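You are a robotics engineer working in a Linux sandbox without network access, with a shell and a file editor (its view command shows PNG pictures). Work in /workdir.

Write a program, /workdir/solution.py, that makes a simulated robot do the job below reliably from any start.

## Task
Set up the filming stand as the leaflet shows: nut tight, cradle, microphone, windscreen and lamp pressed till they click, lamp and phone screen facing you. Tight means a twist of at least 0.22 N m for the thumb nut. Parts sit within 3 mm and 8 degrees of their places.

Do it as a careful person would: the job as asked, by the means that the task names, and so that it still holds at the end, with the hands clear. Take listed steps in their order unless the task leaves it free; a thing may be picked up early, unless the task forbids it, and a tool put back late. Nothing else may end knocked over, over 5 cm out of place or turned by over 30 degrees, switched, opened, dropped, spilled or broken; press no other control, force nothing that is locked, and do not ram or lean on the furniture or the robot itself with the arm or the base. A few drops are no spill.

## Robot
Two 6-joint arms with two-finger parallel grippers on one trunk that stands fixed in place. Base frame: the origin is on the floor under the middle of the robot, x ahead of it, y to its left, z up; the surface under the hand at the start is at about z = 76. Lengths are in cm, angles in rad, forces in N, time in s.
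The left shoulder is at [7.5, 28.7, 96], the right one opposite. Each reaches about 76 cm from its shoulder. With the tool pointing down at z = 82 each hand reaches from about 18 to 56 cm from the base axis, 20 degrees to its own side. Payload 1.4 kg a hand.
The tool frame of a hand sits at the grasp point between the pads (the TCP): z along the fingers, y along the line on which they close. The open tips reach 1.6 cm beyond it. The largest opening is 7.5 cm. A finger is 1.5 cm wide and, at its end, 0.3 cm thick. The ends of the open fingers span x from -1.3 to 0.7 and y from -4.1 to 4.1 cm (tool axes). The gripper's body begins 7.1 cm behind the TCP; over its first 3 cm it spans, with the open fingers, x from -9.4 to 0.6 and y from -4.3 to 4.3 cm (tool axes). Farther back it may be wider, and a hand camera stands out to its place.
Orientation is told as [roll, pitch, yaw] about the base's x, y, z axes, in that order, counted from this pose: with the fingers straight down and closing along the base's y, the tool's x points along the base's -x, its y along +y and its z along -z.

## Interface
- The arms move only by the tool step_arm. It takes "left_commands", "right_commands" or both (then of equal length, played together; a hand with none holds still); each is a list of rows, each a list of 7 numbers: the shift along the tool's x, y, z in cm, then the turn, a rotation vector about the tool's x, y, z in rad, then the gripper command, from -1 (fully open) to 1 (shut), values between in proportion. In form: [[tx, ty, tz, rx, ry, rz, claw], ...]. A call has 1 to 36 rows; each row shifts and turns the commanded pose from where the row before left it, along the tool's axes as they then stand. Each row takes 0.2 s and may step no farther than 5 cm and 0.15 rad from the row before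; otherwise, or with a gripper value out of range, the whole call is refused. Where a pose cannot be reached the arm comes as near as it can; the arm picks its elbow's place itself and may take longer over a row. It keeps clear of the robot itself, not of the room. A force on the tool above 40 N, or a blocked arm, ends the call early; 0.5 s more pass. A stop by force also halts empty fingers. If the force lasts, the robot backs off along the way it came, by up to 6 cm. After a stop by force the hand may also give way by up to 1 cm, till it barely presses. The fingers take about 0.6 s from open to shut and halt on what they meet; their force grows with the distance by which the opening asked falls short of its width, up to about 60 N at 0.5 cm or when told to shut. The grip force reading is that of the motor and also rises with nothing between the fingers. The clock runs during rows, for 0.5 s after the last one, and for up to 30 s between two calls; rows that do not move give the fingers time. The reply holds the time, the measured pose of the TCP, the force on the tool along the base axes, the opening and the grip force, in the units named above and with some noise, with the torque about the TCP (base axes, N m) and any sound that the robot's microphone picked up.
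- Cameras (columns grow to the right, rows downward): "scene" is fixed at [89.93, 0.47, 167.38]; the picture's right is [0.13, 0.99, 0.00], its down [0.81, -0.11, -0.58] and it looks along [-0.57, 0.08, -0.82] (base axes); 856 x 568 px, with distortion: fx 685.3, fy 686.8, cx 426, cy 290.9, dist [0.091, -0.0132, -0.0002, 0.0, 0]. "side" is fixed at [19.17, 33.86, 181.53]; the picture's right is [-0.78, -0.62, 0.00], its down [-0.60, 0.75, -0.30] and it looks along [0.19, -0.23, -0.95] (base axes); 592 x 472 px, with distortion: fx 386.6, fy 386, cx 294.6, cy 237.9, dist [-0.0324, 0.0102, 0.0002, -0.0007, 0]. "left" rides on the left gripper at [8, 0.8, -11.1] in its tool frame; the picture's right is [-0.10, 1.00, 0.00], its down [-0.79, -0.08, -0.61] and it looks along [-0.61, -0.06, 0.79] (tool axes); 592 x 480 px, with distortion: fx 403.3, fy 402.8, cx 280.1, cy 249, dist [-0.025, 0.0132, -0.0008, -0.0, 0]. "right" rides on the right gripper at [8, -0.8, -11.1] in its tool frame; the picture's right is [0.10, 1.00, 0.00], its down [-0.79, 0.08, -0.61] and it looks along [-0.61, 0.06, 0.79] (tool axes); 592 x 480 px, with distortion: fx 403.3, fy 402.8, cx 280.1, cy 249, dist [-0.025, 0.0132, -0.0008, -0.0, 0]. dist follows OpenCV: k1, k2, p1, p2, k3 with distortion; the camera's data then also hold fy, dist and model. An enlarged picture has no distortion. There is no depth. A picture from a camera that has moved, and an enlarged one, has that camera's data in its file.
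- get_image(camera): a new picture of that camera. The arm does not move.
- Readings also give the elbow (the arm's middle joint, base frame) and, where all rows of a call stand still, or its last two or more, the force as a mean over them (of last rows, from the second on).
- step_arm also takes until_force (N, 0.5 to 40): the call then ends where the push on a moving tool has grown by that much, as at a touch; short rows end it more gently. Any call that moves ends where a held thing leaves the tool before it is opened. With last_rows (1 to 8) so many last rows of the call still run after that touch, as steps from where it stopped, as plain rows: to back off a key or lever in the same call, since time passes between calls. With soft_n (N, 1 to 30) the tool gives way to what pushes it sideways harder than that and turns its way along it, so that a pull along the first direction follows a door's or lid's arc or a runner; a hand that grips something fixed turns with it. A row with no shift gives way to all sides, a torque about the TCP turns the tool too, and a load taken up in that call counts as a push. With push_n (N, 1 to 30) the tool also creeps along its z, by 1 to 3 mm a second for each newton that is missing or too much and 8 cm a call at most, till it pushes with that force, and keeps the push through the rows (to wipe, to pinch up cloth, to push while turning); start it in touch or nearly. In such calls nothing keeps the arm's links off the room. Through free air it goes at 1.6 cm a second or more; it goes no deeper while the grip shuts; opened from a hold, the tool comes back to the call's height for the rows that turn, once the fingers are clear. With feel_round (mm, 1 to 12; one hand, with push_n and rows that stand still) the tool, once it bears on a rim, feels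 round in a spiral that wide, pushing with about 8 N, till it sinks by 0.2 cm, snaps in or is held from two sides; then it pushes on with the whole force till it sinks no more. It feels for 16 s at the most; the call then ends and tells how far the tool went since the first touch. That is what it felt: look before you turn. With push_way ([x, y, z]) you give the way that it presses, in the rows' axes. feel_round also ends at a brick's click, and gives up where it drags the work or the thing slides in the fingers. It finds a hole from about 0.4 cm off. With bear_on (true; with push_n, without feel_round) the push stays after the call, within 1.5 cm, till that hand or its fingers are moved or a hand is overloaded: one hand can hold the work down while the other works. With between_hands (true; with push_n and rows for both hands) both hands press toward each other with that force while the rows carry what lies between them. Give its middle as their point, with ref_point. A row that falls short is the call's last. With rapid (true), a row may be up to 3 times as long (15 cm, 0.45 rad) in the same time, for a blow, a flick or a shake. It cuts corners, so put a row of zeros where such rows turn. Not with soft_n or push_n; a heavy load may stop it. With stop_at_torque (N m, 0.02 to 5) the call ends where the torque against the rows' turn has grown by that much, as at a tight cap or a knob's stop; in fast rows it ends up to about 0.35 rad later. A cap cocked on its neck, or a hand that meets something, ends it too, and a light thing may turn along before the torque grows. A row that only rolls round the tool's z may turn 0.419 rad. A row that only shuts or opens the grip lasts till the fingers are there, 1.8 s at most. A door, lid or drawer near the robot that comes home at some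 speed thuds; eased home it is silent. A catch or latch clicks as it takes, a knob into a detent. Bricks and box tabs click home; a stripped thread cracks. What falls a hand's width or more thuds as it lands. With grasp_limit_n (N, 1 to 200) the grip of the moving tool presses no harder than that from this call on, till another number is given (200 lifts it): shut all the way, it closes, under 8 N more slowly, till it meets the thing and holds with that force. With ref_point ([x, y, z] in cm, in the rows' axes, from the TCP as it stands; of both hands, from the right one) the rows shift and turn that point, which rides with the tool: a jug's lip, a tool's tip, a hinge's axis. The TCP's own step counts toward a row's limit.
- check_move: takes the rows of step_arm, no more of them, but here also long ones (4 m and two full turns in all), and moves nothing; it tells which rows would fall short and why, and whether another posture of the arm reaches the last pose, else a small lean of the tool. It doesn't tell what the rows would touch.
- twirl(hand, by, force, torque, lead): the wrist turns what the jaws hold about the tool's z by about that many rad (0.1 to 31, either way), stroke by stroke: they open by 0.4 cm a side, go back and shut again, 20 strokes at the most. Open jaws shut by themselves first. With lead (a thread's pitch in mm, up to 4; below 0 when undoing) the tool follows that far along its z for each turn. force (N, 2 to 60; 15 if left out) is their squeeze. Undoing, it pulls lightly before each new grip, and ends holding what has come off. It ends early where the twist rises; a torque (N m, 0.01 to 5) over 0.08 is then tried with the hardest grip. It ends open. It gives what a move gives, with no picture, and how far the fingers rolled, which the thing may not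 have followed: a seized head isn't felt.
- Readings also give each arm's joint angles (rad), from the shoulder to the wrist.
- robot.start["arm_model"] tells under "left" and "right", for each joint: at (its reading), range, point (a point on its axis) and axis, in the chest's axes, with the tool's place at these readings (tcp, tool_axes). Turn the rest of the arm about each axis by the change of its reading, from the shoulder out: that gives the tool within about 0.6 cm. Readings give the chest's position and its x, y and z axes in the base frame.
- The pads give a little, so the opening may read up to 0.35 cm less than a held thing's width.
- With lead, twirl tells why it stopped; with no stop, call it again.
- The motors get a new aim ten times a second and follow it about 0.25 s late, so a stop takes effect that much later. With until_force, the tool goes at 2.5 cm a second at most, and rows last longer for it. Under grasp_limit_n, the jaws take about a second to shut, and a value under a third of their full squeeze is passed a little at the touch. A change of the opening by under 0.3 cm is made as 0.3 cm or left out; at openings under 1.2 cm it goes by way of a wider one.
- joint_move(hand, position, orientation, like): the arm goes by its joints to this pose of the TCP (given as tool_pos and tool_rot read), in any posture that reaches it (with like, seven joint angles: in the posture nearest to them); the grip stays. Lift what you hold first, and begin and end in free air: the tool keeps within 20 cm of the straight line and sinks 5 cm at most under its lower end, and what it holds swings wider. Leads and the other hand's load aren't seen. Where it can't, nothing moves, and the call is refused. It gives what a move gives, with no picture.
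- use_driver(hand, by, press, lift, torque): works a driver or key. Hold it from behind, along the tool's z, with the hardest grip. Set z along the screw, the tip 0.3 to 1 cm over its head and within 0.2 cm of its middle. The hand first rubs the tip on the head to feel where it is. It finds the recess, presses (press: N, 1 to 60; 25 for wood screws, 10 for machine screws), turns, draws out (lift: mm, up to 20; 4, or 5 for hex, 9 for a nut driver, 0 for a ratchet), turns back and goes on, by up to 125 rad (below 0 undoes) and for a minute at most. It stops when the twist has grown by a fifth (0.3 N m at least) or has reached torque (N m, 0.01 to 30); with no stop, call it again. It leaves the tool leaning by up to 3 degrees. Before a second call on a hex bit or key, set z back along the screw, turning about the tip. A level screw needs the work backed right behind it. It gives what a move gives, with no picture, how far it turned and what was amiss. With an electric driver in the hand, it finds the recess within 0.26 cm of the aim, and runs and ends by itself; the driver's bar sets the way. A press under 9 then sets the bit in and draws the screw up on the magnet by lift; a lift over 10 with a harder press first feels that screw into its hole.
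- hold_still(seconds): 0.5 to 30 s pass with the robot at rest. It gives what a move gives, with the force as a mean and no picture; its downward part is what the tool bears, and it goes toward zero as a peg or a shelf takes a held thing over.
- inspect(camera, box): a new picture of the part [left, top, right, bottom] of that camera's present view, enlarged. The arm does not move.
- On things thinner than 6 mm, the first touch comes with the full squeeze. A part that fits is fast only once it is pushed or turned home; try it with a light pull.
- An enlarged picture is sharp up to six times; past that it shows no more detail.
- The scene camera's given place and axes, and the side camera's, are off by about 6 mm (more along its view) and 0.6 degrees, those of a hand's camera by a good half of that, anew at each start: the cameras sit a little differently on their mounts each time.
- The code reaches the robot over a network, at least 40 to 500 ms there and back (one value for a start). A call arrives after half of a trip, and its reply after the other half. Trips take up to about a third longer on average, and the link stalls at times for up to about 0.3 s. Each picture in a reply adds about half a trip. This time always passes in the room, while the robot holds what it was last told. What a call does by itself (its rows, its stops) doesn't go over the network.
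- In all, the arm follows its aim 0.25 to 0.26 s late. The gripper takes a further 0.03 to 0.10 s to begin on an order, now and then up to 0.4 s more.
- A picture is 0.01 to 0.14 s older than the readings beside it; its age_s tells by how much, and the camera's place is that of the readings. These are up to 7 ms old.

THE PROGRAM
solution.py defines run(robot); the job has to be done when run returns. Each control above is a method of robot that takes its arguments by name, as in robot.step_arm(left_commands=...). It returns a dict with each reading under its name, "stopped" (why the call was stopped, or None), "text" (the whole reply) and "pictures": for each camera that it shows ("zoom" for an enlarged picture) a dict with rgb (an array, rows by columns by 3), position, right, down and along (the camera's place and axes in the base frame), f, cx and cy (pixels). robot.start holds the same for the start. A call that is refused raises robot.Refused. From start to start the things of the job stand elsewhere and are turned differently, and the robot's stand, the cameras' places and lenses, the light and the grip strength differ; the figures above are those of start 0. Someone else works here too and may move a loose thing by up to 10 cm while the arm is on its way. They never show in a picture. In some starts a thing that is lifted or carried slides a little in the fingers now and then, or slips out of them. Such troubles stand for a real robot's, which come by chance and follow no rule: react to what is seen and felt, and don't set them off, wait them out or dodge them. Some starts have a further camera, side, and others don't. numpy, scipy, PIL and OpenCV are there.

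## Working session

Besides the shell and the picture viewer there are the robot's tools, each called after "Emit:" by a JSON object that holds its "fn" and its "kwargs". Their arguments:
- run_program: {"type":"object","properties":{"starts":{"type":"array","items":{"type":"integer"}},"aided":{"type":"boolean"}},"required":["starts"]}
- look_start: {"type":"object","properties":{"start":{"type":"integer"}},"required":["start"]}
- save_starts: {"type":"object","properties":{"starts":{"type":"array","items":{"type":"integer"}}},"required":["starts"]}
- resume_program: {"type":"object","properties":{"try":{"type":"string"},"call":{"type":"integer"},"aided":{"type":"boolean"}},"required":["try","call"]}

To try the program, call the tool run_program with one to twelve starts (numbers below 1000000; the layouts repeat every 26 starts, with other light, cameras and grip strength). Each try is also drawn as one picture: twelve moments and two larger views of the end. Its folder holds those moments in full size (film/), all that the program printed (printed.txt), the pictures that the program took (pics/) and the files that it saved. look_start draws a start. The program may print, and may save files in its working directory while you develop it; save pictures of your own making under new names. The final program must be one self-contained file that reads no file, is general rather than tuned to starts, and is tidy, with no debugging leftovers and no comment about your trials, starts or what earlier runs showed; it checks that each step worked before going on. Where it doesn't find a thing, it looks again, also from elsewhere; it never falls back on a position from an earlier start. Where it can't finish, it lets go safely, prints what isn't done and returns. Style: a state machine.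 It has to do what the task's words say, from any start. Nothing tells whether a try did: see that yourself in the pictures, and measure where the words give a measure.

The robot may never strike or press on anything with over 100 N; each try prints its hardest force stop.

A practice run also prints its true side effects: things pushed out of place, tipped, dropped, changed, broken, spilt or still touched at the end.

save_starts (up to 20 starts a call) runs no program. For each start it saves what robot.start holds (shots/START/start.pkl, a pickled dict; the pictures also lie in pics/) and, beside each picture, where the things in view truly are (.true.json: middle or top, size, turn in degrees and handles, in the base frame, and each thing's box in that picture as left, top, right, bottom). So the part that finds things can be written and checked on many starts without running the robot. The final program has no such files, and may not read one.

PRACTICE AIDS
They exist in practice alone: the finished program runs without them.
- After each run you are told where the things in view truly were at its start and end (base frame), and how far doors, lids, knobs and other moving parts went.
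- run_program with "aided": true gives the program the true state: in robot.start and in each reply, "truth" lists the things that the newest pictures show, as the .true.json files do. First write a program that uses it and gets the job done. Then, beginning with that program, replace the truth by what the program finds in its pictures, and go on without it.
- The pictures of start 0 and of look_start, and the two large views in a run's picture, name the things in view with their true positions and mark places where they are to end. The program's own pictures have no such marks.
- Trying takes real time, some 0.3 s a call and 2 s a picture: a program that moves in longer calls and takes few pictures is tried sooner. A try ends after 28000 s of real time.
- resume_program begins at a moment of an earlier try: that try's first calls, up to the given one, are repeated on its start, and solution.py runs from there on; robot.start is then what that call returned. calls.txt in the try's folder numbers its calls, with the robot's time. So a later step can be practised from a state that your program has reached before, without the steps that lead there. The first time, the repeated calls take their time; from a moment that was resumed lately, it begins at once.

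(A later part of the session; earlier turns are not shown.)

```bash
cd /workdir && sed -n 1,462p src/job.py
```

```text
# ---------------------------------------------------------------- the job

STILL = (0.02, 0.4)  # doubts (cm, degrees) of any part, then of a resting one and of a held one, ever wider
RESTING = [([0.25, 0.25, 0.04], [1, 1, 4]), ([0.9, 0.9, 0.2], [6, 6, 14]), (0.6, [20, 20, 10])]
HELD = [(0.12, 2.5), (0.45, 10), (0.8, [10, 30, 10])]
PITCH, TIGHT = 0.175, 0.38  # the nut's thread, and the twist (N m, with the wrist's friction) at which it is left
DRAG = 0.45  # degrees by which the nut's last twist takes the bar along
LOOKOUTS = [(20, 36, 101, -12, 15), (26, 12, 99, -15, 5), (30, 42, 101, 5, 5)]  # place, heading and lean of the left hand


def wiggle(width=0.35):
    """Small shifts and turns that wind out from a pose and back."""
    phase = np.linspace(0, math.pi, 1 + int(58 * width))[1:]
    swell, angle = np.sin(phase), 14.3 * width * phase
    return pose(width * np.c_[swell * np.cos(angle), swell * np.sin(angle), 0 * swell]) @ turn(Z, 2.5 * swell * np.sin(1.4 * angle))


def is_near(T, planned):
    return length(T[:3, 3] - planned[:3, 3]) < 0.8 and angle_between(T, planned) < 6


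def aside(step):
    """The step that puts a part out of the way instead: into its holder, or else on a free place of the board."""
    return step._replace(on='board', seat=HOLDERS.get(step.part), turns=1, entry=step.lift - 1.0, snug=0.0, fasten=None)


class Job:
    """The state machine: each state does its work, checks it and returns the next state."""

    def __init__(self, robot):
        self.world = World(robot)
        self.todo, self.abandoned, self.grasps = list(STEPS), [], {}
        self.checks, self.fresh_starts, self.squarings = 3, 6, 3  # how many of each are left
        self.shaded = []  # the steps whose parts have to make way before the bar goes on
        self.fastened, self.shunned = set(), {step.part: [] for step in STEPS}
        self.begin_step()

    def run(self, state):
        while state:
            try:
                state = state()
            except (Setback, self.world.robot.Refused) as trouble:
                print(f'{self.step.part if self.todo else "at the end"}: {trouble}')
                self.setbacks += 1
                state = self.recover if self.setbacks < 12 and self.todo else self.finish if self.setbacks < 15 else None
        left = [step.part for step in self.todo + self.abandoned if step.on != 'board']
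        print('Not done: ' + ', '.join(left) if left else 'The stand is set up.')

    def begin_step(self):
        self.move, self.picked_at, self.setbacks, self.plans, self.surprises = None, [], 0, 0, 0
        self.world.sounds.clear()

    def next_step(self):
        self.todo.pop(0)
        self.begin_step()
        return self.plan if self.todo else self.finish if self.abandoned else self.check

    @property
    def step(self):
        return self.todo[0]

    @property
    def thing(self):
        return self.world.things[self.step.part]

    def bearer(self, step):
        return self.world.things.get(step.on, self.world.board)

    def seats(self, step):
        """The poses in which a part is home, its face toward the robot."""
        if step.seat is None:
            return resting_places(self.world, self.world.things[step.part])
        seat = self.bearer(step).T @ step.seat
        return seat @ turn(Z, 180 * (seat[0, 0] < 0) + np.arange(step.turns) * 360 / step.turns)

    def above(self, height, like=None):
        """The pose this far over the seat that is turned most like the part."""
        seats = self.seats(self.step)
        return seats[angle_between(seats, self.thing.T if like is None else like).argmin()] @ pose(height * Z)

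    def offset(self):
        return apply(inv(self.above(0)), self.thing.position)

    def is_in(self, height, least=0.2):
        """Whether the part stands on its seat's axis, no higher than this; the deeper the seat, the more may it seem off."""
        step, (x, y, z) = self.step, self.offset()
        within, tilt = max(least, min((step.entry - step.snug) / 2, 0.5)), angle_between(self.above(0), self.thing.T)
        return math.hypot(x, y) < within and -0.5 < z < height + within and tilt < step.sway + 180 / step.turns * (step.turns > 2)

    def has_clicked(self):
        """Whether the part was heard to click while it was at its seat."""
        return self.step.fasten == 'press' and self.world.sounds['click'] > 0 and length(self.offset()) < 3

    def is_caught(self):
        """Whether the part has clicked, and any catch that popped open meanwhile, its own or its bearer's, has taken again."""
        return self.has_clicked() and self.world.sounds['click'] > self.world.sounds['pop']

    def is_laid_in(self):
        """Whether a part that needs no fastening is down in its seat."""
        return not self.step.fasten and self.step.seat is not None and self.is_in(0.1, 0.25)

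    def is_done(self):
        """Whether the part has been left in its place, and upright; one that was fastened cannot be just a little off."""
        thing = self.thing
        if self.world.holder(thing):
            return False
        if self.step.fasten:
            return thing in self.fastened and length(self.offset()) < 3
        return self.is_laid_in() and thing.shape.middle[2] * length((thing.T - self.above(0))[:3, 2]) < max(0.22, 0.08 * self.setbacks)

    # -------- moves that several states share

    def go(self, arm, T):
        goal = arm.joints_for(T)
        if arm.sweep(goal - arm.q) > 0.5:
            arm.travel(free_way(self.world, arm, goal))

    def park(self, arm, place=LOOKOUTS[0]):
        x, y, z, heading, lean = place
        T = tool_pose([x, y * arm.sign, z], heading * arm.sign, lean)
        if length(arm.hand.position - T[:3, 3]) > 4:
            self.go(arm, T)

    def watch(self, arm):
        """Has the free hand look at the part's seat from the side."""
        arm.grip(OPEN)
        self.go(arm, lookout(self.world, arm, apply(self.above(self.step.entry), lathe([(1.8, -1), (1.8, 1)], 8).reshape(-1, 3))))
        self.world.look([arm.side], without=self.thing)

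    def vantage(self, arm, T, load=None):
        """The pose near a given one from which the hand has the most room to come or go."""
        poses = np.array([raised(backed(T, 0 if load else back), up) for back, up in ((2, 2), (0, 3), (3, 0), (1, 1), (0, 1.5), (0, 0))])
        q = arm.joints_for(poses)
        room = arm.room(q, arm.width, self.world.obstacles([load]), 2.0)
        return poses[np.argmax(room - np.arange(len(poses)) * 0.15 - 20 * np.maximum(0.06 - arm.chain.margin(q), 0))]

    def sight(self, arm, doubts, others=0, at_seat=False):
        """Measures the part anew, with this hand's camera and so many others."""
        world, thing = self.world, self.thing
        point, holder = thing.position if at_seat else apply(thing.T, thing.shape.middle), world.holder(thing)
        views = world.look([arm.side] + world.watchers(thing, point, arm.side)[:others], point, 5.5, thing)
        quality, turned = world.measure(thing, views, doubts, holder.hand.T if holder else None)
        if turned:
            raise Setback('it lies the other way round')
        if quality < 0.35 and others < 3:
            self.sight(arm, doubts + (HELD if holder else RESTING)[1:], 3, at_seat)
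        elif quality < 0.35 and world.shown(thing, views) > 0.3:
            if not holder:
                world.distrust(thing)
            raise Setback('it does not show where it was')

    def reach_for(self, arm, grasp):
        """Brings the open fingers round the part; tells whether it lay as it was thought to."""
        thing = self.thing
        doubts = HELD if self.world.holder(thing) else RESTING[:1] if thing.name in HOLDERS and not self.setbacks else RESTING
        planned, narrow = thing.T @ grasp.T, grasp.width + PLAY > OPEN
        within = 0.07 / np.maximum(np.abs(planned[:3, 1]), 0.35) if narrow else 0.2
        arm.grip(grasp.width + PLAY)
        self.go(arm, self.vantage(arm, backed(planned, grasp.depth)))
        self.sight(arm, doubts, 1)
        for back in (grasp.depth - 0.7, 0):
            target = thing.T @ grasp.T
            if not is_near(target, planned):
                self.surprises += 1
                if self.surprises % 3 == 0:
                    raise Setback('the looks do not agree on where it is')
                self.back_off(arm, 1.0)
                return False
            if narrow and not back:
                arm.settle(backed(target, grasp.depth - 1.0), within=within, degrees=2)
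            arm.settle(backed(target, back), within=0.2, degrees=2, tries=2)
            if not back and length(arm.hand.position - (thing.T @ grasp.T)[:3, 3]) > 1.0:
                raise Setback('the fingers are held up')
            self.sight(arm, [STILL, doubts[0]], min(self.surprises, 2))
        arm.settle(thing.T @ grasp.T, within=0.15, degrees=2, tries=3)
        return True

    def hold(self, arm, grasp):
        """Shuts the fingers on the part, checks that they have it and takes its weight."""
        thing, giver = self.thing, self.world.holder(self.thing)
        arm.grip(0, self.step.squeeze)
        if not max(grasp.width - 1.5, 0.3) < arm.width < grasp.width + 0.35:
            raise Setback('the fingers missed it')
        thing.put(arm.hand, thing.T).loosen(*HELD[0], arm.hand.T)
        if giver:
            giver.take_weight(0, apply(thing.T, thing.shape.middle))
        arm.take_weight(self.step.weight, apply(thing.T, thing.shape.middle))

    def draw(self, arm, least):
        """Lifts the held part clear of where it was, and wiggles it if it sticks."""
        world, thing, start, lifts = self.world, self.thing, self.thing.T, least + np.linspace(0, 1.5, 6)
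        q = arm.joints_for(raised(arm.hand.T, lifts))
        room = arm.room(q, arm.width, world.obstacles([thing]), 1.5, thing)
        lift = lifts[np.argmax(room + 0.02 * lifts - 20 * np.maximum(0.06 - arm.chain.margin(q), 0))]
        for force in (0, 0, 2, 4, 0):
            if force:
                self.bear(arm, -force, raised(start, thing.position[2] - start[2, 3]) @ wiggle())
            arm.follow(arm.line(raised(start, lift) @ inv(thing.value), 0.4))
            if thing.position[2] - start[2, 3] > lift - 0.9:
                return
        raise Setback('it is stuck')

    def let_go(self, arm, grasp, parent, play=PLAY):
        """Lets the part rest, opens the fingers, centres them on it so that neither drags it, and backs away."""
        arm.take_weight(0, apply(self.thing.T, self.thing.shape.middle))
        self.thing.put(parent, self.thing.T)
        held = arm.hand.T
        arm.grip(grasp.width + play)
        arm.settle(held, within=0.15, degrees=2, tries=1)
        self.back_off(arm, grasp.depth)

    def back_off(self, arm, depth):
        out = backed(arm.hand.T, depth)
        path = np.vstack([arm.line(out, 0.8), arm.joints_for(self.vantage(arm, out))])
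        free = (arm.chain.margin(path) > 0.02) & (arm.room(path, arm.width, [self.world.trunk], 1.0) > -0.2)
        arm.follow(path[np.r_[True, np.logical_and.accumulate(free[1:])]])

    def escape(self, arm):
        """Takes an empty hand out of a tight place, on the straight way that leaves it the most room."""
        back = -arm.hand.T[:3, 2]
        ways = unit([back, back + Z, Z, Z + X, 0 * Z])
        paths = arm.joints_for(pose(ways[:, None] * np.linspace(0.7, 3.5, 5)[:, None]) @ arm.hand.T)
        room = np.array([arm.room(q, arm.width, self.world.obstacles(), 2.5) - 5 * (arm.chain.margin(q) < 0.02) for q in paths])
        arm.follow(paths[np.argmax(room.min(1) + room.mean(1) / 2 + ways @ back)])

    def draw_clear(self, arm):
        """Makes sure that the held part is free of all else."""
        thing, lifts = self.thing, np.arange(0, 8, 0.5)
        lift = lifts[np.argmax(clearance([(thing.shape, raised(thing.T, lifts), 0.0)], self.world.obstacles([thing]), 1.0) > 0.2)]
        if lift:
            self.draw(arm, lift + 1)

    def carry(self, arm, T):
        """Takes the held part to a pose, or to somewhat above it."""
        self.draw_clear(arm)
        self.park(arm.partner)
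        self.go(arm, self.vantage(arm, T @ inv(self.thing.value), self.thing))

    def steer(self, arm, T, **limits):
        """Brings the held part to a pose nearby."""
        start = arm.hand.T
        if length(T[:2, 3] - self.thing.position[:2]) > 4 or angle_between(T, self.thing.T) > 25:
            raise Setback('it has shifted in the fingers')
        arm.settle(T @ inv(self.thing.value), self.thing.position, **limits)
        if length(T[:3, 3] - self.thing.position) > 1.5:
            arm.follow(arm.line(start, 0.7), 0)
            raise Setback('something is in its way')

    def bear(self, arm, force, poses):
        """Presses the held part down while it is led through these poses."""
        arm.follow(arm.joints_for(poses @ inv(self.thing.value)), arm.winding(-force * Z, self.thing.position))

    def sink(self, arm, floor, width):
        """Lowers the held part toward a height over its seat, and wiggles it where it sticks."""
        for _ in range(8):
            aim = max(self.offset()[2] - 1.5, floor - 0.2)
            arm.follow(arm.line(self.above(aim) @ inv(self.thing.value), 0.25), 0)
            stuck = self.offset()[2]
            if stuck > aim + 0.35 or aim < floor:
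                for force in (2.0, 4.0):
                    if self.offset()[2] > max(floor + 0.08, stuck - 0.3):
                        self.bear(arm, force, self.above(self.offset()[2]) @ wiggle(width))
                if self.offset()[2] > stuck - 0.3 or self.offset()[2] < floor + 0.15:
                    break
        if arm.load.any():
            self.bear(arm, 0.5, np.array([self.above(self.offset()[2])] * 2))

    def snug(self, arm, room):
        """Twists the nut with a firm grip, by so many degrees at most; tells whether it bore the twist that makes it tight."""
        arm.grip(0, 45)
        axis, gripped, twists, turned = pose(self.thing.position), arm.hand.T, [0.0], 0.0
        while len(twists) < 20 and turned > -room and np.mean(twists[-2:]) < TIGHT:
            wound = arm.winding(np.zeros(3), axis[:3, 3], -min(25 + 8 * len(twists), 52) * Z)
            arm.follow(arm.joints_for(axis @ turn(Z, turned - np.array([0.6, 1.2])) @ inv(axis) @ gripped), wound)
            turned = math.degrees(rotvec(arm.hand.T[:3, :3] @ gripped[:3, :3].T)[2])
            twists.append(arm.torque[2])
        arm.follow([arm.q], 0)
        return np.mean(twists[-2:]) >= TIGHT

    def skew(self, cameras):
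        """Measures by how many degrees the bar is turned against the foot."""
        bar, foot = self.world.things['bar'], self.world.things['foot']
        bar.loosen(0.02, [0.1, 0.1, 0.7], bar.T)
        self.world.look(cameras, bar.position, 14.0)
        return math.degrees((inv(foot.T) @ bar.T)[1, 0])

    def mount(self, step, degrees):
        """Takes a part to be home, but for its play."""
        thing, seats = self.world.things[step.part], self.seats(step)
        seat = seats[angle_between(seats, thing.T).argmin()]
        thing.put(self.bearer(step), seat).loosen(0.03, degrees, seat)

    def unsettle(self):
        """Allows for a touch having shifted whatever bears the seat."""
        for bearer in self.bearer(self.step).line()[:-1]:
            bearer.loosen([0.05, 0.05, 0], [0, 0, 0.4])

    # -------- states

    def survey(self):
        world = self.world
        pictures = world.robot.start['pictures']
        views = [View(pictures[name], world.lenses[name].camera) for name in world.fixed + list(HANDS)]
        if not world.find_board(views):
            raise Setback('the board is not in sight')
        for arm, view in zip(world.arms.values(), views[-2:]):
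            world.learn(view, arm.fingers)
        for arm in world.arms.values():
            self.park(arm)
        Search(world, [world.things[name] for name in LOOSE]).run()
        shadow = cKDTree(bar_shadow(world))
        gaps = {thing.name: shadow.query(apply(thing.T, thing.shape.cloud)[:, :2])[0].min() for thing in world.known()}
        self.shaded = [step for step in STEPS[2:6] if gaps.get(step.part, NEVER) < 2.5]
        return self.plan

    def plan(self):
        world, step, thing = self.world, self.step, self.thing
        self.plans += 1
        if self.plans > 40:
            return self.finish
        if thing in world.missing:
            return self.search
        if self.is_done():
            return self.next_step()
        self.fastened.discard(thing)
        if step.fasten == 'tighten' and self.is_in(step.snug) and not world.holder(thing):
            return self.tighten
        if step is STEPS[1] and self.shaded:
            self.todo.insert(0, aside(self.shaded.pop()))
            return self.plan
        if thing.name not in self.grasps:
            self.grasps[thing.name] = usable_grasps(thing, world.arms['left'])
        seats = raised(self.seats(step), step.snug * (step.fasten == 'tighten'))
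        for slack in (0, 0.3, 0.6) if world.holder(thing) or self.setbacks % 5 < 4 else [0]:
            grasps = [grasp._replace(slack=grasp.slack + slack) for grasp in self.grasps[thing.name]]
            self.move = Route(world, step, grasps, seats, self.shunned[step.part]).solve()
            if self.move and not world.holder(thing):
                return self.pick
            if self.move:
                return self.hand_over if self.move.aloft else self.set_down if self.move.onward or step.seat is None else self.seat
        if world.holder(thing):
            raise Setback('no hold takes it to its place')
        return self.next_step() if step.seat is None else self.make_room

    def make_room(self):
        """For a part that no hold can take: looks for it anew, then shoves it, or takes the loose bar from over the nut."""
        world, step, thing = self.world, self.step, self.thing
        if (world.distrusted[thing] or self.setbacks > 3) and length(self.offset()) > 4:
            self.move = roomiest_shove(world, thing)
            if step.fasten == 'tighten' and self.offset()[2] < -2 and self.fresh_starts and (self.setbacks > 5 or not self.move):
                self.fresh_starts -= 1
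                self.todo[1:1] = [aside(STEPS[1]), aside(step), STEPS[1], step]
                return self.next_step()
            if self.move:
                return self.shove
        world.distrust(thing)
        raise Setback('no hold can take it')

    def search(self):
        world, thing = self.world, self.thing
        trail, hints = [*self.picked_at, thing.T], [self.above(0), self.above(self.step.snug)]
        for place in np.roll(LOOKOUTS, -len(world.distrusted[thing]), 0):
            for arm in world.arms.values():
                self.park(arm, place)
                arm.grip(OPEN)
            world.adopt(world.trials(world.board, world.known(), [world.take('scene')], [(0, 0), ([2, 2, 0], [0, 0, 3])]))
            Search(world, [thing], trail, hints).run()
            if thing not in world.missing:
                return self.plan
        self.setbacks += 3
        raise Setback('it is not in sight')

    def shove(self):
        (arm, touch), thing = self.move.hold, self.thing
        planned, shift = thing.T @ touch.T, self.move.goal @ inv(thing.T)
        self.park(arm.partner)
        arm.grip(0, 20)
        self.go(arm, backed(planned, 3.0))
        self.sight(arm, RESTING, 1)
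        if is_near(thing.T @ touch.T, planned):
            arm.settle(thing.T @ touch.T, within=0.15, degrees=3, tries=2)
            arm.follow(arm.line(shift @ thing.T @ touch.T, 0.3), 0)
            arm.follow(arm.line(backed(arm.hand.T, 3.0)))
        self.world.missing.add(thing)
        self.setbacks += 1
        return self.plan

    def pick(self):
        arm, grasp = self.move.hold
        self.park(arm.partner)
        if not self.reach_for(arm, grasp):
            return self.plan
        self.picked_at = [self.thing.T]
        self.hold(arm, grasp)
        if self.step.fasten == 'press' and self.is_in(self.step.snug):
            return self.press
        if self.is_laid_in():
            return self.straighten
        self.draw(arm, self.step.lift)
        self.sight(arm, HELD, 1)
        return self.plan

    def hand_over(self):
        (giver, given), (taker, taken) = self.move.hold, self.move.onward.hold
        self.draw_clear(giver)
        self.park(taker)
        self.go(giver, self.move.goal @ inv(self.thing.value))
        if not self.reach_for(taker, taken):
            return self.plan
        self.hold(taker, taken)
        giver.grip(given.width + PLAY)
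        self.back_off(giver, given.depth)
        self.sight(taker, HELD, 1)
        return self.plan

    def set_down(self):
        (arm, grasp), goal = self.move.hold, self.move.goal
        self.carry(arm, raised(goal, 1.5))
        self.sight(arm, HELD)
        self.steer(arm, raised(goal, 0.6), within=0.2, tries=2)
        arm.follow(arm.line(raised(goal, -0.1) @ inv(self.thing.value), 0.25), 0)
        self.let_go(arm, grasp, self.world.board)
        self.world.rest(self.thing, goal)
        self.sight(arm, RESTING)
        return self.plan if self.move.onward else self.next_step()

    def seat(self):
        step, arm, height = self.step, self.move.hold.arm, self.step.entry
        self.unsettle()
        self.carry(arm, self.above(height + 1.0, self.move.goal))
        self.world.sounds.clear()
        blind = not arm.lens.shows(self.above(0)[None, :3, 3])[0]
        for attempt in range(5):
            if attempt == (0 if blind or self.setbacks else 1):
                self.watch(arm.partner)
            if not attempt:
                self.sight(arm, HELD, 1 + blind, True)
            self.steer(arm, self.above(height + 0.3), tries=3)
            self.sight(arm, [STILL, *HELD], 2, True)
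            self.steer(arm, self.above(height + 0.25), tries=2)
            if length(self.offset()[:2]) < 0.4:
                self.sink(arm, step.snug, 0.35 if attempt < 3 else 0.6)
                if self.offset()[2] > step.snug + 0.2:
                    self.unsettle()
                self.sight(arm, [(0.05, 1.0), *HELD[1:]], 2, True)
            if self.is_in(step.snug + (0 if step.fasten else 0.05 * attempt)) or self.has_clicked():
                return getattr(self, step.fasten or 'release')
            height = min(self.offset()[2], step.entry)
            if length(self.offset()[:2]) > 0.45:
                height = step.entry
                arm.follow(arm.line(raised(arm.hand.T, max(height + 0.7 - self.offset()[2], 0.3)), 0.4))
        raise Setback('it does not go into its place')

    def straighten(self):
        arm = self.move.hold.arm
        self.sight(arm, HELD, 1, True)
        self.steer(arm, self.above(0.1), degrees=0.8)
        return self.release

    def press(self):
```

```bash
cd /workdir && sed -n 530,621p src/job.py; cat src/arm.py
```

```text
        return self.square if step.fasten == 'tighten' else self.next_step()

    def square(self):
        """Turns the bar within the play of its key till it runs along the foot; the nut is then tightened anew."""
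        world, bar = self.world, self.world.things['bar']
        for arm in world.arms.values():
            self.park(arm)
        if not self.squarings or abs(self.skew(world.lenses)) < 0.6:
            return self.next_step()
        self.squarings -= 1
        arm, grasp = end_hold(world, bar)
        arm.grip(grasp.width + PLAY)
        self.go(arm, backed(bar.T @ grasp.T, grasp.depth))
        for back in (2.5, 0):
            amiss = DRAG - self.skew([arm.side])
            arm.settle(backed(bar.T @ grasp.T, back), within=0.15, degrees=2, tries=2)
        self.fastened.discard(self.thing)
        arm.grip(0, 15)
        goal = bar.T @ turn(Z, amiss) @ inv(bar.T) @ arm.hand.T
        way, q, force, left = unit(goal[:3, 3] - arm.hand.position), arm.joints_for(goal), 0.5, abs(amiss)
        while left > 0.15 and force < 7.2:
            arm.follow([q] * 2, arm.winding(force * way, arm.hand.position))
            left = np.sign(amiss) * (DRAG - self.skew([arm.side]))
            force += np.clip(left, 0.5, 1.5)
        arm.follow([arm.q], 0)
        arm.grip(grasp.width + PLAY)
        self.back_off(arm, grasp.depth)
        return self.tighten

    def check(self):
        """Looks the whole stand over, and takes up again any step that no longer holds."""
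        world = self.world
        for arm in world.arms.values():
            self.park(arm)
        self.checks -= 1
        views = world.look(world.lenses, world.things['nut'].position + 3 * Z, 19.0)
        for step in STEPS:
            thing = world.things[step.part]
            if world.measure(thing, views, [(0.05, 1.0), (0.05, 4.0)], thing.T)[0] < 0.3 < world.shown(thing, views):
                world.missing.add(thing)
                self.todo.append(step)
        return self.plan if self.todo and self.checks else None

    def recover(self):
        """Takes stock of what the hands hold, and brings them out of tight places."""
        world, step, thing = self.world, self.step, self.thing
        holder, move = world.holder(thing), self.move
        if self.is_caught():
            self.fastened.add(thing)
        if self.has_clicked() and holder and move:
            return self.release
        self.move = None
        if holder:
            holder.grip(0, step.squeeze)
        if holder and holder.width < 0.3:
            world.missing.add(thing.put(world.board, thing.T))
            holder.take_weight(0, holder.hand.position)
        elif move:
            self.shunned[step.part].append(move)
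        for arm in world.arms.values():
            with contextlib.suppress(Setback):
                if arm is world.holder(thing):
                    self.sight(arm, HELD, 2)
                elif arm.room(arm.q[None], arm.width, world.obstacles(), 2.5)[0] < 2.5:
                    arm.grip(min(max(arm.width, move.hold.grasp.width if move else 0) + 0.8, OPEN))
                    self.escape(arm)
        if world.holder(thing) and self.setbacks % 3 == 2 and step.on != 'board' and self.fresh_starts:
            self.fresh_starts -= 1
            self.todo.insert(0, aside(step))
        return self.plan

    def finish(self):
        """Gives up what is left: puts away what is held, or at least lowers it, and takes the hands away."""
        world = self.world
        holder = self.todo and world.holder(self.thing)
        if holder and not self.abandoned:
            self.abandoned, self.todo = self.todo, [aside(self.step)]
            self.begin_step()
            return self.plan
        if holder:
            thing, drops = self.thing, np.arange(0, 40, 0.3)
            room = clearance([(thing.shape, raised(thing.T, -drops), 0.0)], world.obstacles([thing]), 0.3)
            with contextlib.suppress(Setback):
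                holder.follow(holder.line(raised(holder.hand.T, -drops[np.argmax(room < 0.3)]), 0.5), 0)
            self.let_go(holder, Grasp(None, holder.width, 0), world.board)
        for arm in world.arms.values():
            self.park(arm)


def run(robot):
    job = Job(robot)
    job.run(job.survey)


# ---------------------------------------------------------------- moving the arms

class Setback(Exception):
    """A step went wrong in a way that another try may mend."""


class Arm:
    """One arm. Its joints are springs with friction, so each aim is led by the lag that its joint will show."""
    STIFFNESS = np.array([8000, 8000, 8000, 1000, 1000, 1000])  # N cm / rad
    MOST_WOUND = 0.55  # rad; beyond this the arm counts as blocked

    def __init__(self, robot, belief, sounds, side):
        start = robot.start
        self.robot, self.belief, self.side, self.sign = robot, belief, side, 1 if side == 'left' else -1
        self.chain = Chain(start['arm_model'][side], np.array(start['chest position']))
        self.aim = self.read_pose(start)
        mount = inv(self.aim) @ camera_pose(start['pictures'][side])
        self.base = Frame(belief, 'base').loosen(0.1, 0.05, pose(self.chain.points[0]))
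        self.flange = Flange(belief, self.base, self.chain, [0.7, 0.7, 0.7, 1.8, 1.8, 2.5])
        self.hand = Frame(belief, 'palm', self.flange, shape=palm_shape(mount), blur=0.3)
        self.camera = Frame(belief, side, self.hand, mount).loosen(0.25, 0.2)
        self.fingers = [Frame(belief, 'finger', self.hand, shape=finger_shape(s), blur=0.03) for s in (1, -1)]
        self.links = [Frame(belief, 'link', self.base, shape=shape, blur=0.5) for shape in link_shapes(self.chain)]
        self.bodies = [self.hand, *self.fingers, *self.links]
        self.pedestal = Shape(2.0).solid(rod(self.chain.points[0] - 6 * Z, self.chain.points[1], 4.0))
        self.lens = Lens(start['pictures'][side], self.camera)
        self.lag = np.radians([[0, 0.28], [0.12, 0.58], [-0.35, 0.55], [0.15, 0.45], [0.05, 0.33], [0, 0.38]])  # sag, friction
        self.lag_doubt = np.tile(np.diag(np.radians([0.3, 0.15]) ** 2), (6, 1, 1))
        self.claw, self.load, self.sounds = -1.0, np.zeros(6), sounds
        self.weight, self.centre = 0.0, np.zeros(3)  # of what the hand bears
        self.partner = None
        self.read(start)

    @property
    def q(self):
        return self.flange.reading

    def read_pose(self, reply):
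        return pose(reply[self.side + '_tool_pos'], Rotation.from_euler('xyz', reply[self.side + '_tool_rot']).as_matrix() @ TOOL_DOWN)

    def read(self, reply):
        """Takes in a reply's readings; the farther the arm went, the less its last sighting counts."""
        q = self.chain.inverse(self.read_pose(reply))
        moved = length(q - self.q)
        self.flange.reading, self.width = q, reply[self.side + '_grip_width']
        self.force, self.torque = np.array(reply[self.side + '_wrist_force']), np.array(reply[self.side + '_ft_torque'])
        keep = math.exp(-moved / 0.6 - 0.03 * (moved > 0.001))
        self.hand.value = between(np.eye(4), self.hand.value, keep)
        self.hand.fade(keep)
        self.hand.loosen(0.1 * math.sqrt(1 - keep ** 2), 0.3 * math.sqrt(1 - keep ** 2))
        self.lag_doubt += np.diag([0.004, 0.001]) ** 2 * moved + np.diag([0.0003, 0.0001]) ** 2
        for finger, s in zip(self.fingers, (1, -1)):
            finger.value = pose(Y * s * self.width / 2)
        for link, T in zip(self.links, self.chain.links(q + self.flange.value)[1:]):
            link.value = T
        self.belief.refresh()

    def joints_for(self, T):
        """The readings at which the hand truly has this pose."""
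        return self.chain.inverse(inv(self.base.T) @ T @ inv(self.hand.value)) - self.flange.value

    def pose_at(self, q):
        return self.base.T @ self.chain.forward(q + self.flange.value) @ self.hand.value

    def placed(self, q, width):
        """Palm, fingers and links for a stack of readings: each a shape, its poses and the margin that it needs."""
        hand, links = self.pose_at(q), self.base.T @ self.chain.links(q + self.flange.value)
        fingers = [(f.shape, hand @ pose(np.multiply.outer(s * width / 2, Y)), 0.0) for f, s in zip(self.fingers, (1, -1))]
        return [(self.hand.shape, hand, 0.5), *fingers, *[(link.shape, links[:, k + 1], 0.8) for k, link in enumerate(self.links)]]

    def room(self, q, width, obstacles, most, held=None):
        """How far the arm and what it holds keep from obstacles, and from its own upper links, at a stack of readings."""
        palm, _, _, upper, forearm, _ = bodies = self.placed(q, width)
        load = [(held.shape, palm[1] @ held.value, 0.0)] if held else []
        pairs = (bodies + load, obstacles), (bodies[:3] + load, [upper, (self.pedestal, pose(), 0.8)]), (load, [forearm])
        return np.min([clearance(moving, others, most) for moving, others in pairs if moving], 0)

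    def obstacles(self, q, width):
        return [(shape, poses[0], margin + 0.5) for shape, poses, margin in self.placed(q[None], width)]

    @staticmethod
    def sweep(change):
        """About how far the hand's parts move for a change of the joints."""
        return length(change * [50, 50, 45, 25, 22, 13])

    def send(self, aims, **options):
        """Plays these commanded poses."""
        for first in range(0, len(aims), 36):
            chunk = aims[first:first + 36]
            steps = inv(np.array([self.aim, *chunk[:-1]])) @ chunk
            rows = np.c_[steps[:, :3, 3], rotvec(steps[:, :3, :3]), np.full(len(steps), self.claw)]
            reply = self.robot.step_arm(**{self.side + '_commands': rows.tolist()}, **options)
            self.read(reply)
            if length(self.partner.chain.inverse(self.partner.read_pose(reply)) - self.partner.q) > 0.005:
                self.partner.read(reply)
            self.aim = chunk[-1]
            self.sounds.update(re.findall('click|pop', str(reply.get('heard')).replace('snap', 'click')))
            if reply['stopped'] or 'out of reach' in reply['text']:
                self.partner.anchor(reply)
                self.anchor(reply)
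                raise Setback(reply['stopped'] or f'the {self.side} hand fell short')

    def anchor(self, reply):
        """After a call that was cut short, makes the place where the arm stands its commanded pose."""
        self.aim, self.load = self.read_pose(reply), np.zeros(6)
        with contextlib.suppress(self.robot.Refused):
            self.read(self.robot.joint_move(hand=self.side, position=reply[self.side + '_tool_pos'],
                                            orientation=reply[self.side + '_tool_rot'], like=reply[self.side + '_joint angles']))

    def droop(self, q, centre):
        """How far the joints give for each newton that the hand bears at a point of its frame."""
        wrench = np.concatenate(np.broadcast_arrays(Z, np.cross(apply(self.chain.forward(q), centre), Z)), -1)
        return (wrench[..., None, :] @ self.chain.twists(q))[..., 0, :] / self.STIFFNESS

    def take_weight(self, weight, centre):
        """Winds the joints up for a weight at a point, or unwinds them, so that the hand stays where it is."""
        change, self.centre = weight - self.weight, apply(inv(self.hand.T), centre)
        given = change * self.droop(self.q, self.centre)
        if abs(change) > 0.6:
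            self.follow([self.q] * 3, np.outer([1 / 3, 2 / 3, 1], given))
            self.load = np.zeros(6)
        self.weight = weight
        self.belief.covariance[self.flange.slot, self.flange.slot] += np.diag(0.3 * given) ** 2
        self.lag_doubt[:, 0, 0] += (0.2 * given) ** 2

    def follow(self, path, load=None):
        """Follows a path of readings; load is how far the joints are to be wound up against a contact."""
        (sag, friction), droops = self.lag.T, self.weight * self.droop(np.array([self.q, *path]), self.centre)
        before, anchor, last = self.q, self.q, self.chain.inverse(self.aim)
        lead, commands = np.clip(last - self.q - sag - droops[0] - self.load, -friction - 0.004, friction + 0.004), []
        for target, droop, wound in zip(path, droops[1:], np.broadcast_to(0 if load is None else load, np.shape(path))):
            way = np.sign(target - anchor) * (np.abs(target - anchor) > 0.0006)
            least = np.where(np.abs(target - before) < 0.006, np.maximum(friction, way * lead), friction)
            lead, anchor = np.where(way, way * least, lead), np.where(way, target, anchor)
            command = target + sag + droop + lead + wound
            command = np.clip(command, self.chain.limits[:, 0] + 0.01, self.chain.limits[:, 1] - 0.01)
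            A, B = self.chain.forward(np.array([last, command]))
            pieces = 1 + int(max(length(A[:3, 3] - B[:3, 3]) / 4.5, angle_between(A, B) / 7.8))
            commands.extend(np.linspace(last, command, pieces + 1)[1:])
            last = command
        asked, self.load = np.sign(lead) * (anchor - before) * (not self.load.any()), wound
        self.send(self.chain.forward(np.array(commands + [last])))
        if load is None:
            for j in np.flatnonzero(np.maximum(asked, np.sign(lead) * (self.q - before)) > 0.008):
                row = np.array([1, np.sign(lead[j])])
                gain = self.lag_doubt[j] @ row / (row @ self.lag_doubt[j] @ row + 0.002 ** 2)
                self.lag[j] += gain * np.clip(last[j] - self.q[j] - droop[j] - row @ self.lag[j], -0.02, 0.02)
                self.lag_doubt[j] -= np.outer(gain, row @ self.lag_doubt[j])
            self.lag[:, 1] = np.clip(self.lag[:, 1], 0.002, 0.025)

    def travel(self, vias):
        """Goes through these joint angles, easing in and out at each."""
        path = [self.q]
        for via in vias:
            rows = 3 + int(max(self.sweep(via - path[-1]) / 3.2, np.abs(via - path[-1]).max() / 0.085))
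            path.extend(path[-1] + np.outer(1 - np.cos(np.linspace(0, math.pi, rows + 1)[1:]), via - path[-1]) / 2)
        self.follow(np.array(path[1:]))

    def winding(self, force, point, torque=(0, 0, 0)):
        """How far the joints have to be wound up to put this force on a point, and this torque (N cm)."""
        return self.flange.twists().T @ np.r_[force, np.cross(point, force) + torque] / self.STIFFNESS

    def line(self, T, pace=1.0):
        """The readings on a straight way of the hand, with at most this many cm to a row."""
        rows = 1 + int(max(length(T[:3, 3] - self.hand.position), angle_between(T, self.hand.T) / 4) / pace)
        return self.joints_for(between(self.hand.T, T, np.arange(1, rows + 1) / rows))

    def settle(self, T, point=None, within=(0.08, 0.08, 0.2), degrees=1.2, tries=4):
        """Nudges the hand to a pose, till a point that rides with it (by default the TCP) is this near its place.

        A joint never stops just where it should, so each nudge uses only those joints that are worth that scatter."""
        local = np.zeros(3) if point is None else apply(inv(self.hand.T), point)
        scale = 1 / np.r_[np.broadcast_to(within, 3), np.radians([degrees] * 3)]
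        for left in range(tries, -1, -1):
            here = apply(self.hand.T, local)
            error = scale * np.r_[apply(T, local) - here, rotvec(T[:3, :3] @ self.hand.T[:3, :3].T)]
            if length(error) < 1 or not left:
                return length(error) < 1
            if length(error / scale * [1, 1, 1, 10, 10, 10]) > 0.6:
                self.follow(self.line(T, 0.7))
                continue
            effects = scale[:, None] * (adjoint(pose(-here)) @ self.flange.twists())
            choices = []
            for joints in itertools.product((0, 1), repeat=6):
                A = effects * joints
                step = np.linalg.solve(A.T @ A + 2000 * np.eye(6), A.T @ error)
                choices.append((length(error - A @ step) ** 2 + 2000 * step @ step + (A * A).sum() * 0.002 ** 2, step))
            self.follow([self.q + min(choices[1:], key=lambda choice: choice[0])[1]])

    def grip(self, width, force=None):
        self.claw = float(np.clip(1 - 2 * width / OPEN, -1, 1))
        self.send(np.array([self.aim] * (3 if force else 2)), **({'grasp_limit_n': force} if force else {}))
```

```bash
cd /workdir && cat src/kin.py | sed -n 1,80p; cat mk.sh; cat build.sh; ls runs | tail -14; cat t49.py
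```

```text
# ---------------------------------------------------------------- geometry (all of it takes stacks as well)

def skew(v):
    K = np.zeros(np.shape(v) + (3,))
    K[..., [2, 0, 1], [1, 2, 0]] = v
    return K - K.swapaxes(-1, -2)


def rot(vector):
    """Rotation matrix of a rotation vector."""
    K, half_turns = skew(vector), np.linalg.norm(vector, axis=-1)[..., None, None] / math.pi
    return np.eye(3) + np.sinc(half_turns) * K + 0.5 * np.sinc(half_turns / 2) ** 2 * K @ K


def rotvec(matrix):
    return Rotation.from_matrix(matrix).as_rotvec()


def pose(position=(0, 0, 0), rotation=np.eye(3)):
    T = np.zeros(np.broadcast_shapes(np.shape(position)[:-1], np.shape(rotation)[:-2]) + (4, 4))
    T[..., :3, :3], T[..., :3, 3], T[..., 3, 3] = rotation, position, 1
    return T


def turn(axis, degrees):
    """Pose of a turn about an axis through the origin."""
    return pose(rotation=rot(np.radians(degrees)[..., None] * axis))


def half_turn(axis, point):
    return pose(point) @ turn(axis, 180) @ pose(np.negative(point))


def inv(T):
    R = T[..., :3, :3].swapaxes(-1, -2)
    return pose(-(R @ T[..., :3, 3:])[..., 0], R)


def apply(T, points):
    """Points moved by a pose; a stack of poses gives a stack of point lists."""
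    shift = T[..., :3, 3] if T.ndim == 2 or np.ndim(points) == 1 else T[..., None, :3, 3]
    return np.asarray(points, float) @ T[..., :3, :3].swapaxes(-1, -2) + shift


def screw(twist):
    """Pose reached along a twist (shift at the origin, rotation vector)."""
    K, angle = skew(twist[..., 3:]), np.linalg.norm(twist[..., 3:], axis=-1)[..., None, None] + 1e-4
    V = np.eye(3) + (1 - np.cos(angle)) / angle ** 2 * K + (angle - np.sin(angle)) / angle ** 3 * K @ K
    return pose((V @ twist[..., :3, None])[..., 0], rot(twist[..., 3:]))


def adjoint(T):
    """Takes twists from a pose's own axes to those that it is given in."""
    A = np.zeros((6, 6))
    A[:3, :3] = A[3:, 3:] = T[:3, :3]
    A[:3, 3:] = skew(T[:3, 3]) @ T[:3, :3]
    return A


def between(A, B, shares):
    """Poses on the straight way from A to B."""
    shares = np.asarray(shares, float)[..., None]
    spin = rotvec(B[:3, :3] @ A[:3, :3].T)
    return pose(A[:3, 3] + shares * (B[:3, 3] - A[:3, 3]), rot(shares * spin) @ A[:3, :3])


def angle_between(A, B):
    cosine = ((A[..., :3, :3] * B[..., :3, :3]).sum((-1, -2)) - 1) / 2
    return np.degrees(np.arccos(np.clip(cosine, -1, 1)))


def length(v):
    return np.linalg.norm(v, axis=-1)


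def unit(v):
    return np.asarray(v, float) / np.maximum(length(v), 1e-12)[..., None]

#!/bin/bash
# mk.sh "python cfg statements" [extra files]
cd /workdir; echo "$1" > v/cfg.py; shift; ./build.sh dev.py v/cfg.py "$@"
#!/bin/bash
# build.sh [extra files] -> solution.py
cd /workdir; F=""; for f in head kin shape parts hand grasp belief vision arm world plan search job; do [ -f src/$f.py ] && F="$F src/$f.py"; done; cat $F "$@" > solution.py; python3 -m py_compile solution.py
062_start181
062_start182
062_start183
062_start184
063_start185
063_start186
063_start187
063_start188
063_start189
063_start190
063_start192
063_start193
063_start194
063_start217
exec(open('off.py').read())
import re
CFG['overlays']=False; out=lambda *a: None
for folder in sorted(sum((glob.glob(f'runs/{p}*') for p in sys.argv[1:]),[])):
    run=os.path.basename(folder); job=None; line=run[:3]+run[9:]+':'; L=open(f'{folder}/log.txt').read().split('\n'); g=''
    for i,l in enumerate(L):
        m=re.match(r'== (\d+) (\S+) (\w+)',l)
        if l.startswith('  route'): g=l.split()[1][:4]
        if m and (m[2],m[3]) in [('cradle','press'),('cradle','release'),('microphone','press'),('phone','release'),('-','check')]:
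            if job is None: job=at(run,int(m[1]))
            else: restore(job,pickle.load(open(f'{folder}/ck/{m[1]}.pkl','rb')))
            W=job.world
            if m[3]=='check':
                n=max(int(f[:-4]) for f in os.listdir(f'{folder}/raw')); W.robot.n=n-len(W.fixed)
                c,p=W.things['cradle'],W.things['phone']; c.loosen(0.03,[1,3,2],c.T); p.loosen(0.03,[1,2,1],p.T)
                for name in W.fixed:
                    W.learn(View(W.robot.pic(),W.lenses[name].camera),W.known())
            S=job.seats(STEPS[3])[0]; T=W.things['cradle'].T; T=T@turn(Z,180*(T[0,0]<0)); R=np.degrees(rotvec((inv(S)@T)[:3,:3]))
            line+=f' {m[2][:3]}.{m[3][:3]}{"("+g+")" if m[2]+m[3]=="cradlepress" else ""} {R[0]:+.1f},{R[1]:+.1f},{R[2]:+.1f} |'
            if m[3]=='check': line+=f' ph {(10*apply(inv(S)@W.things["phone"].T,[0,0,7.35])[:2]).round(1)}'
    print(line,flush=True)
```

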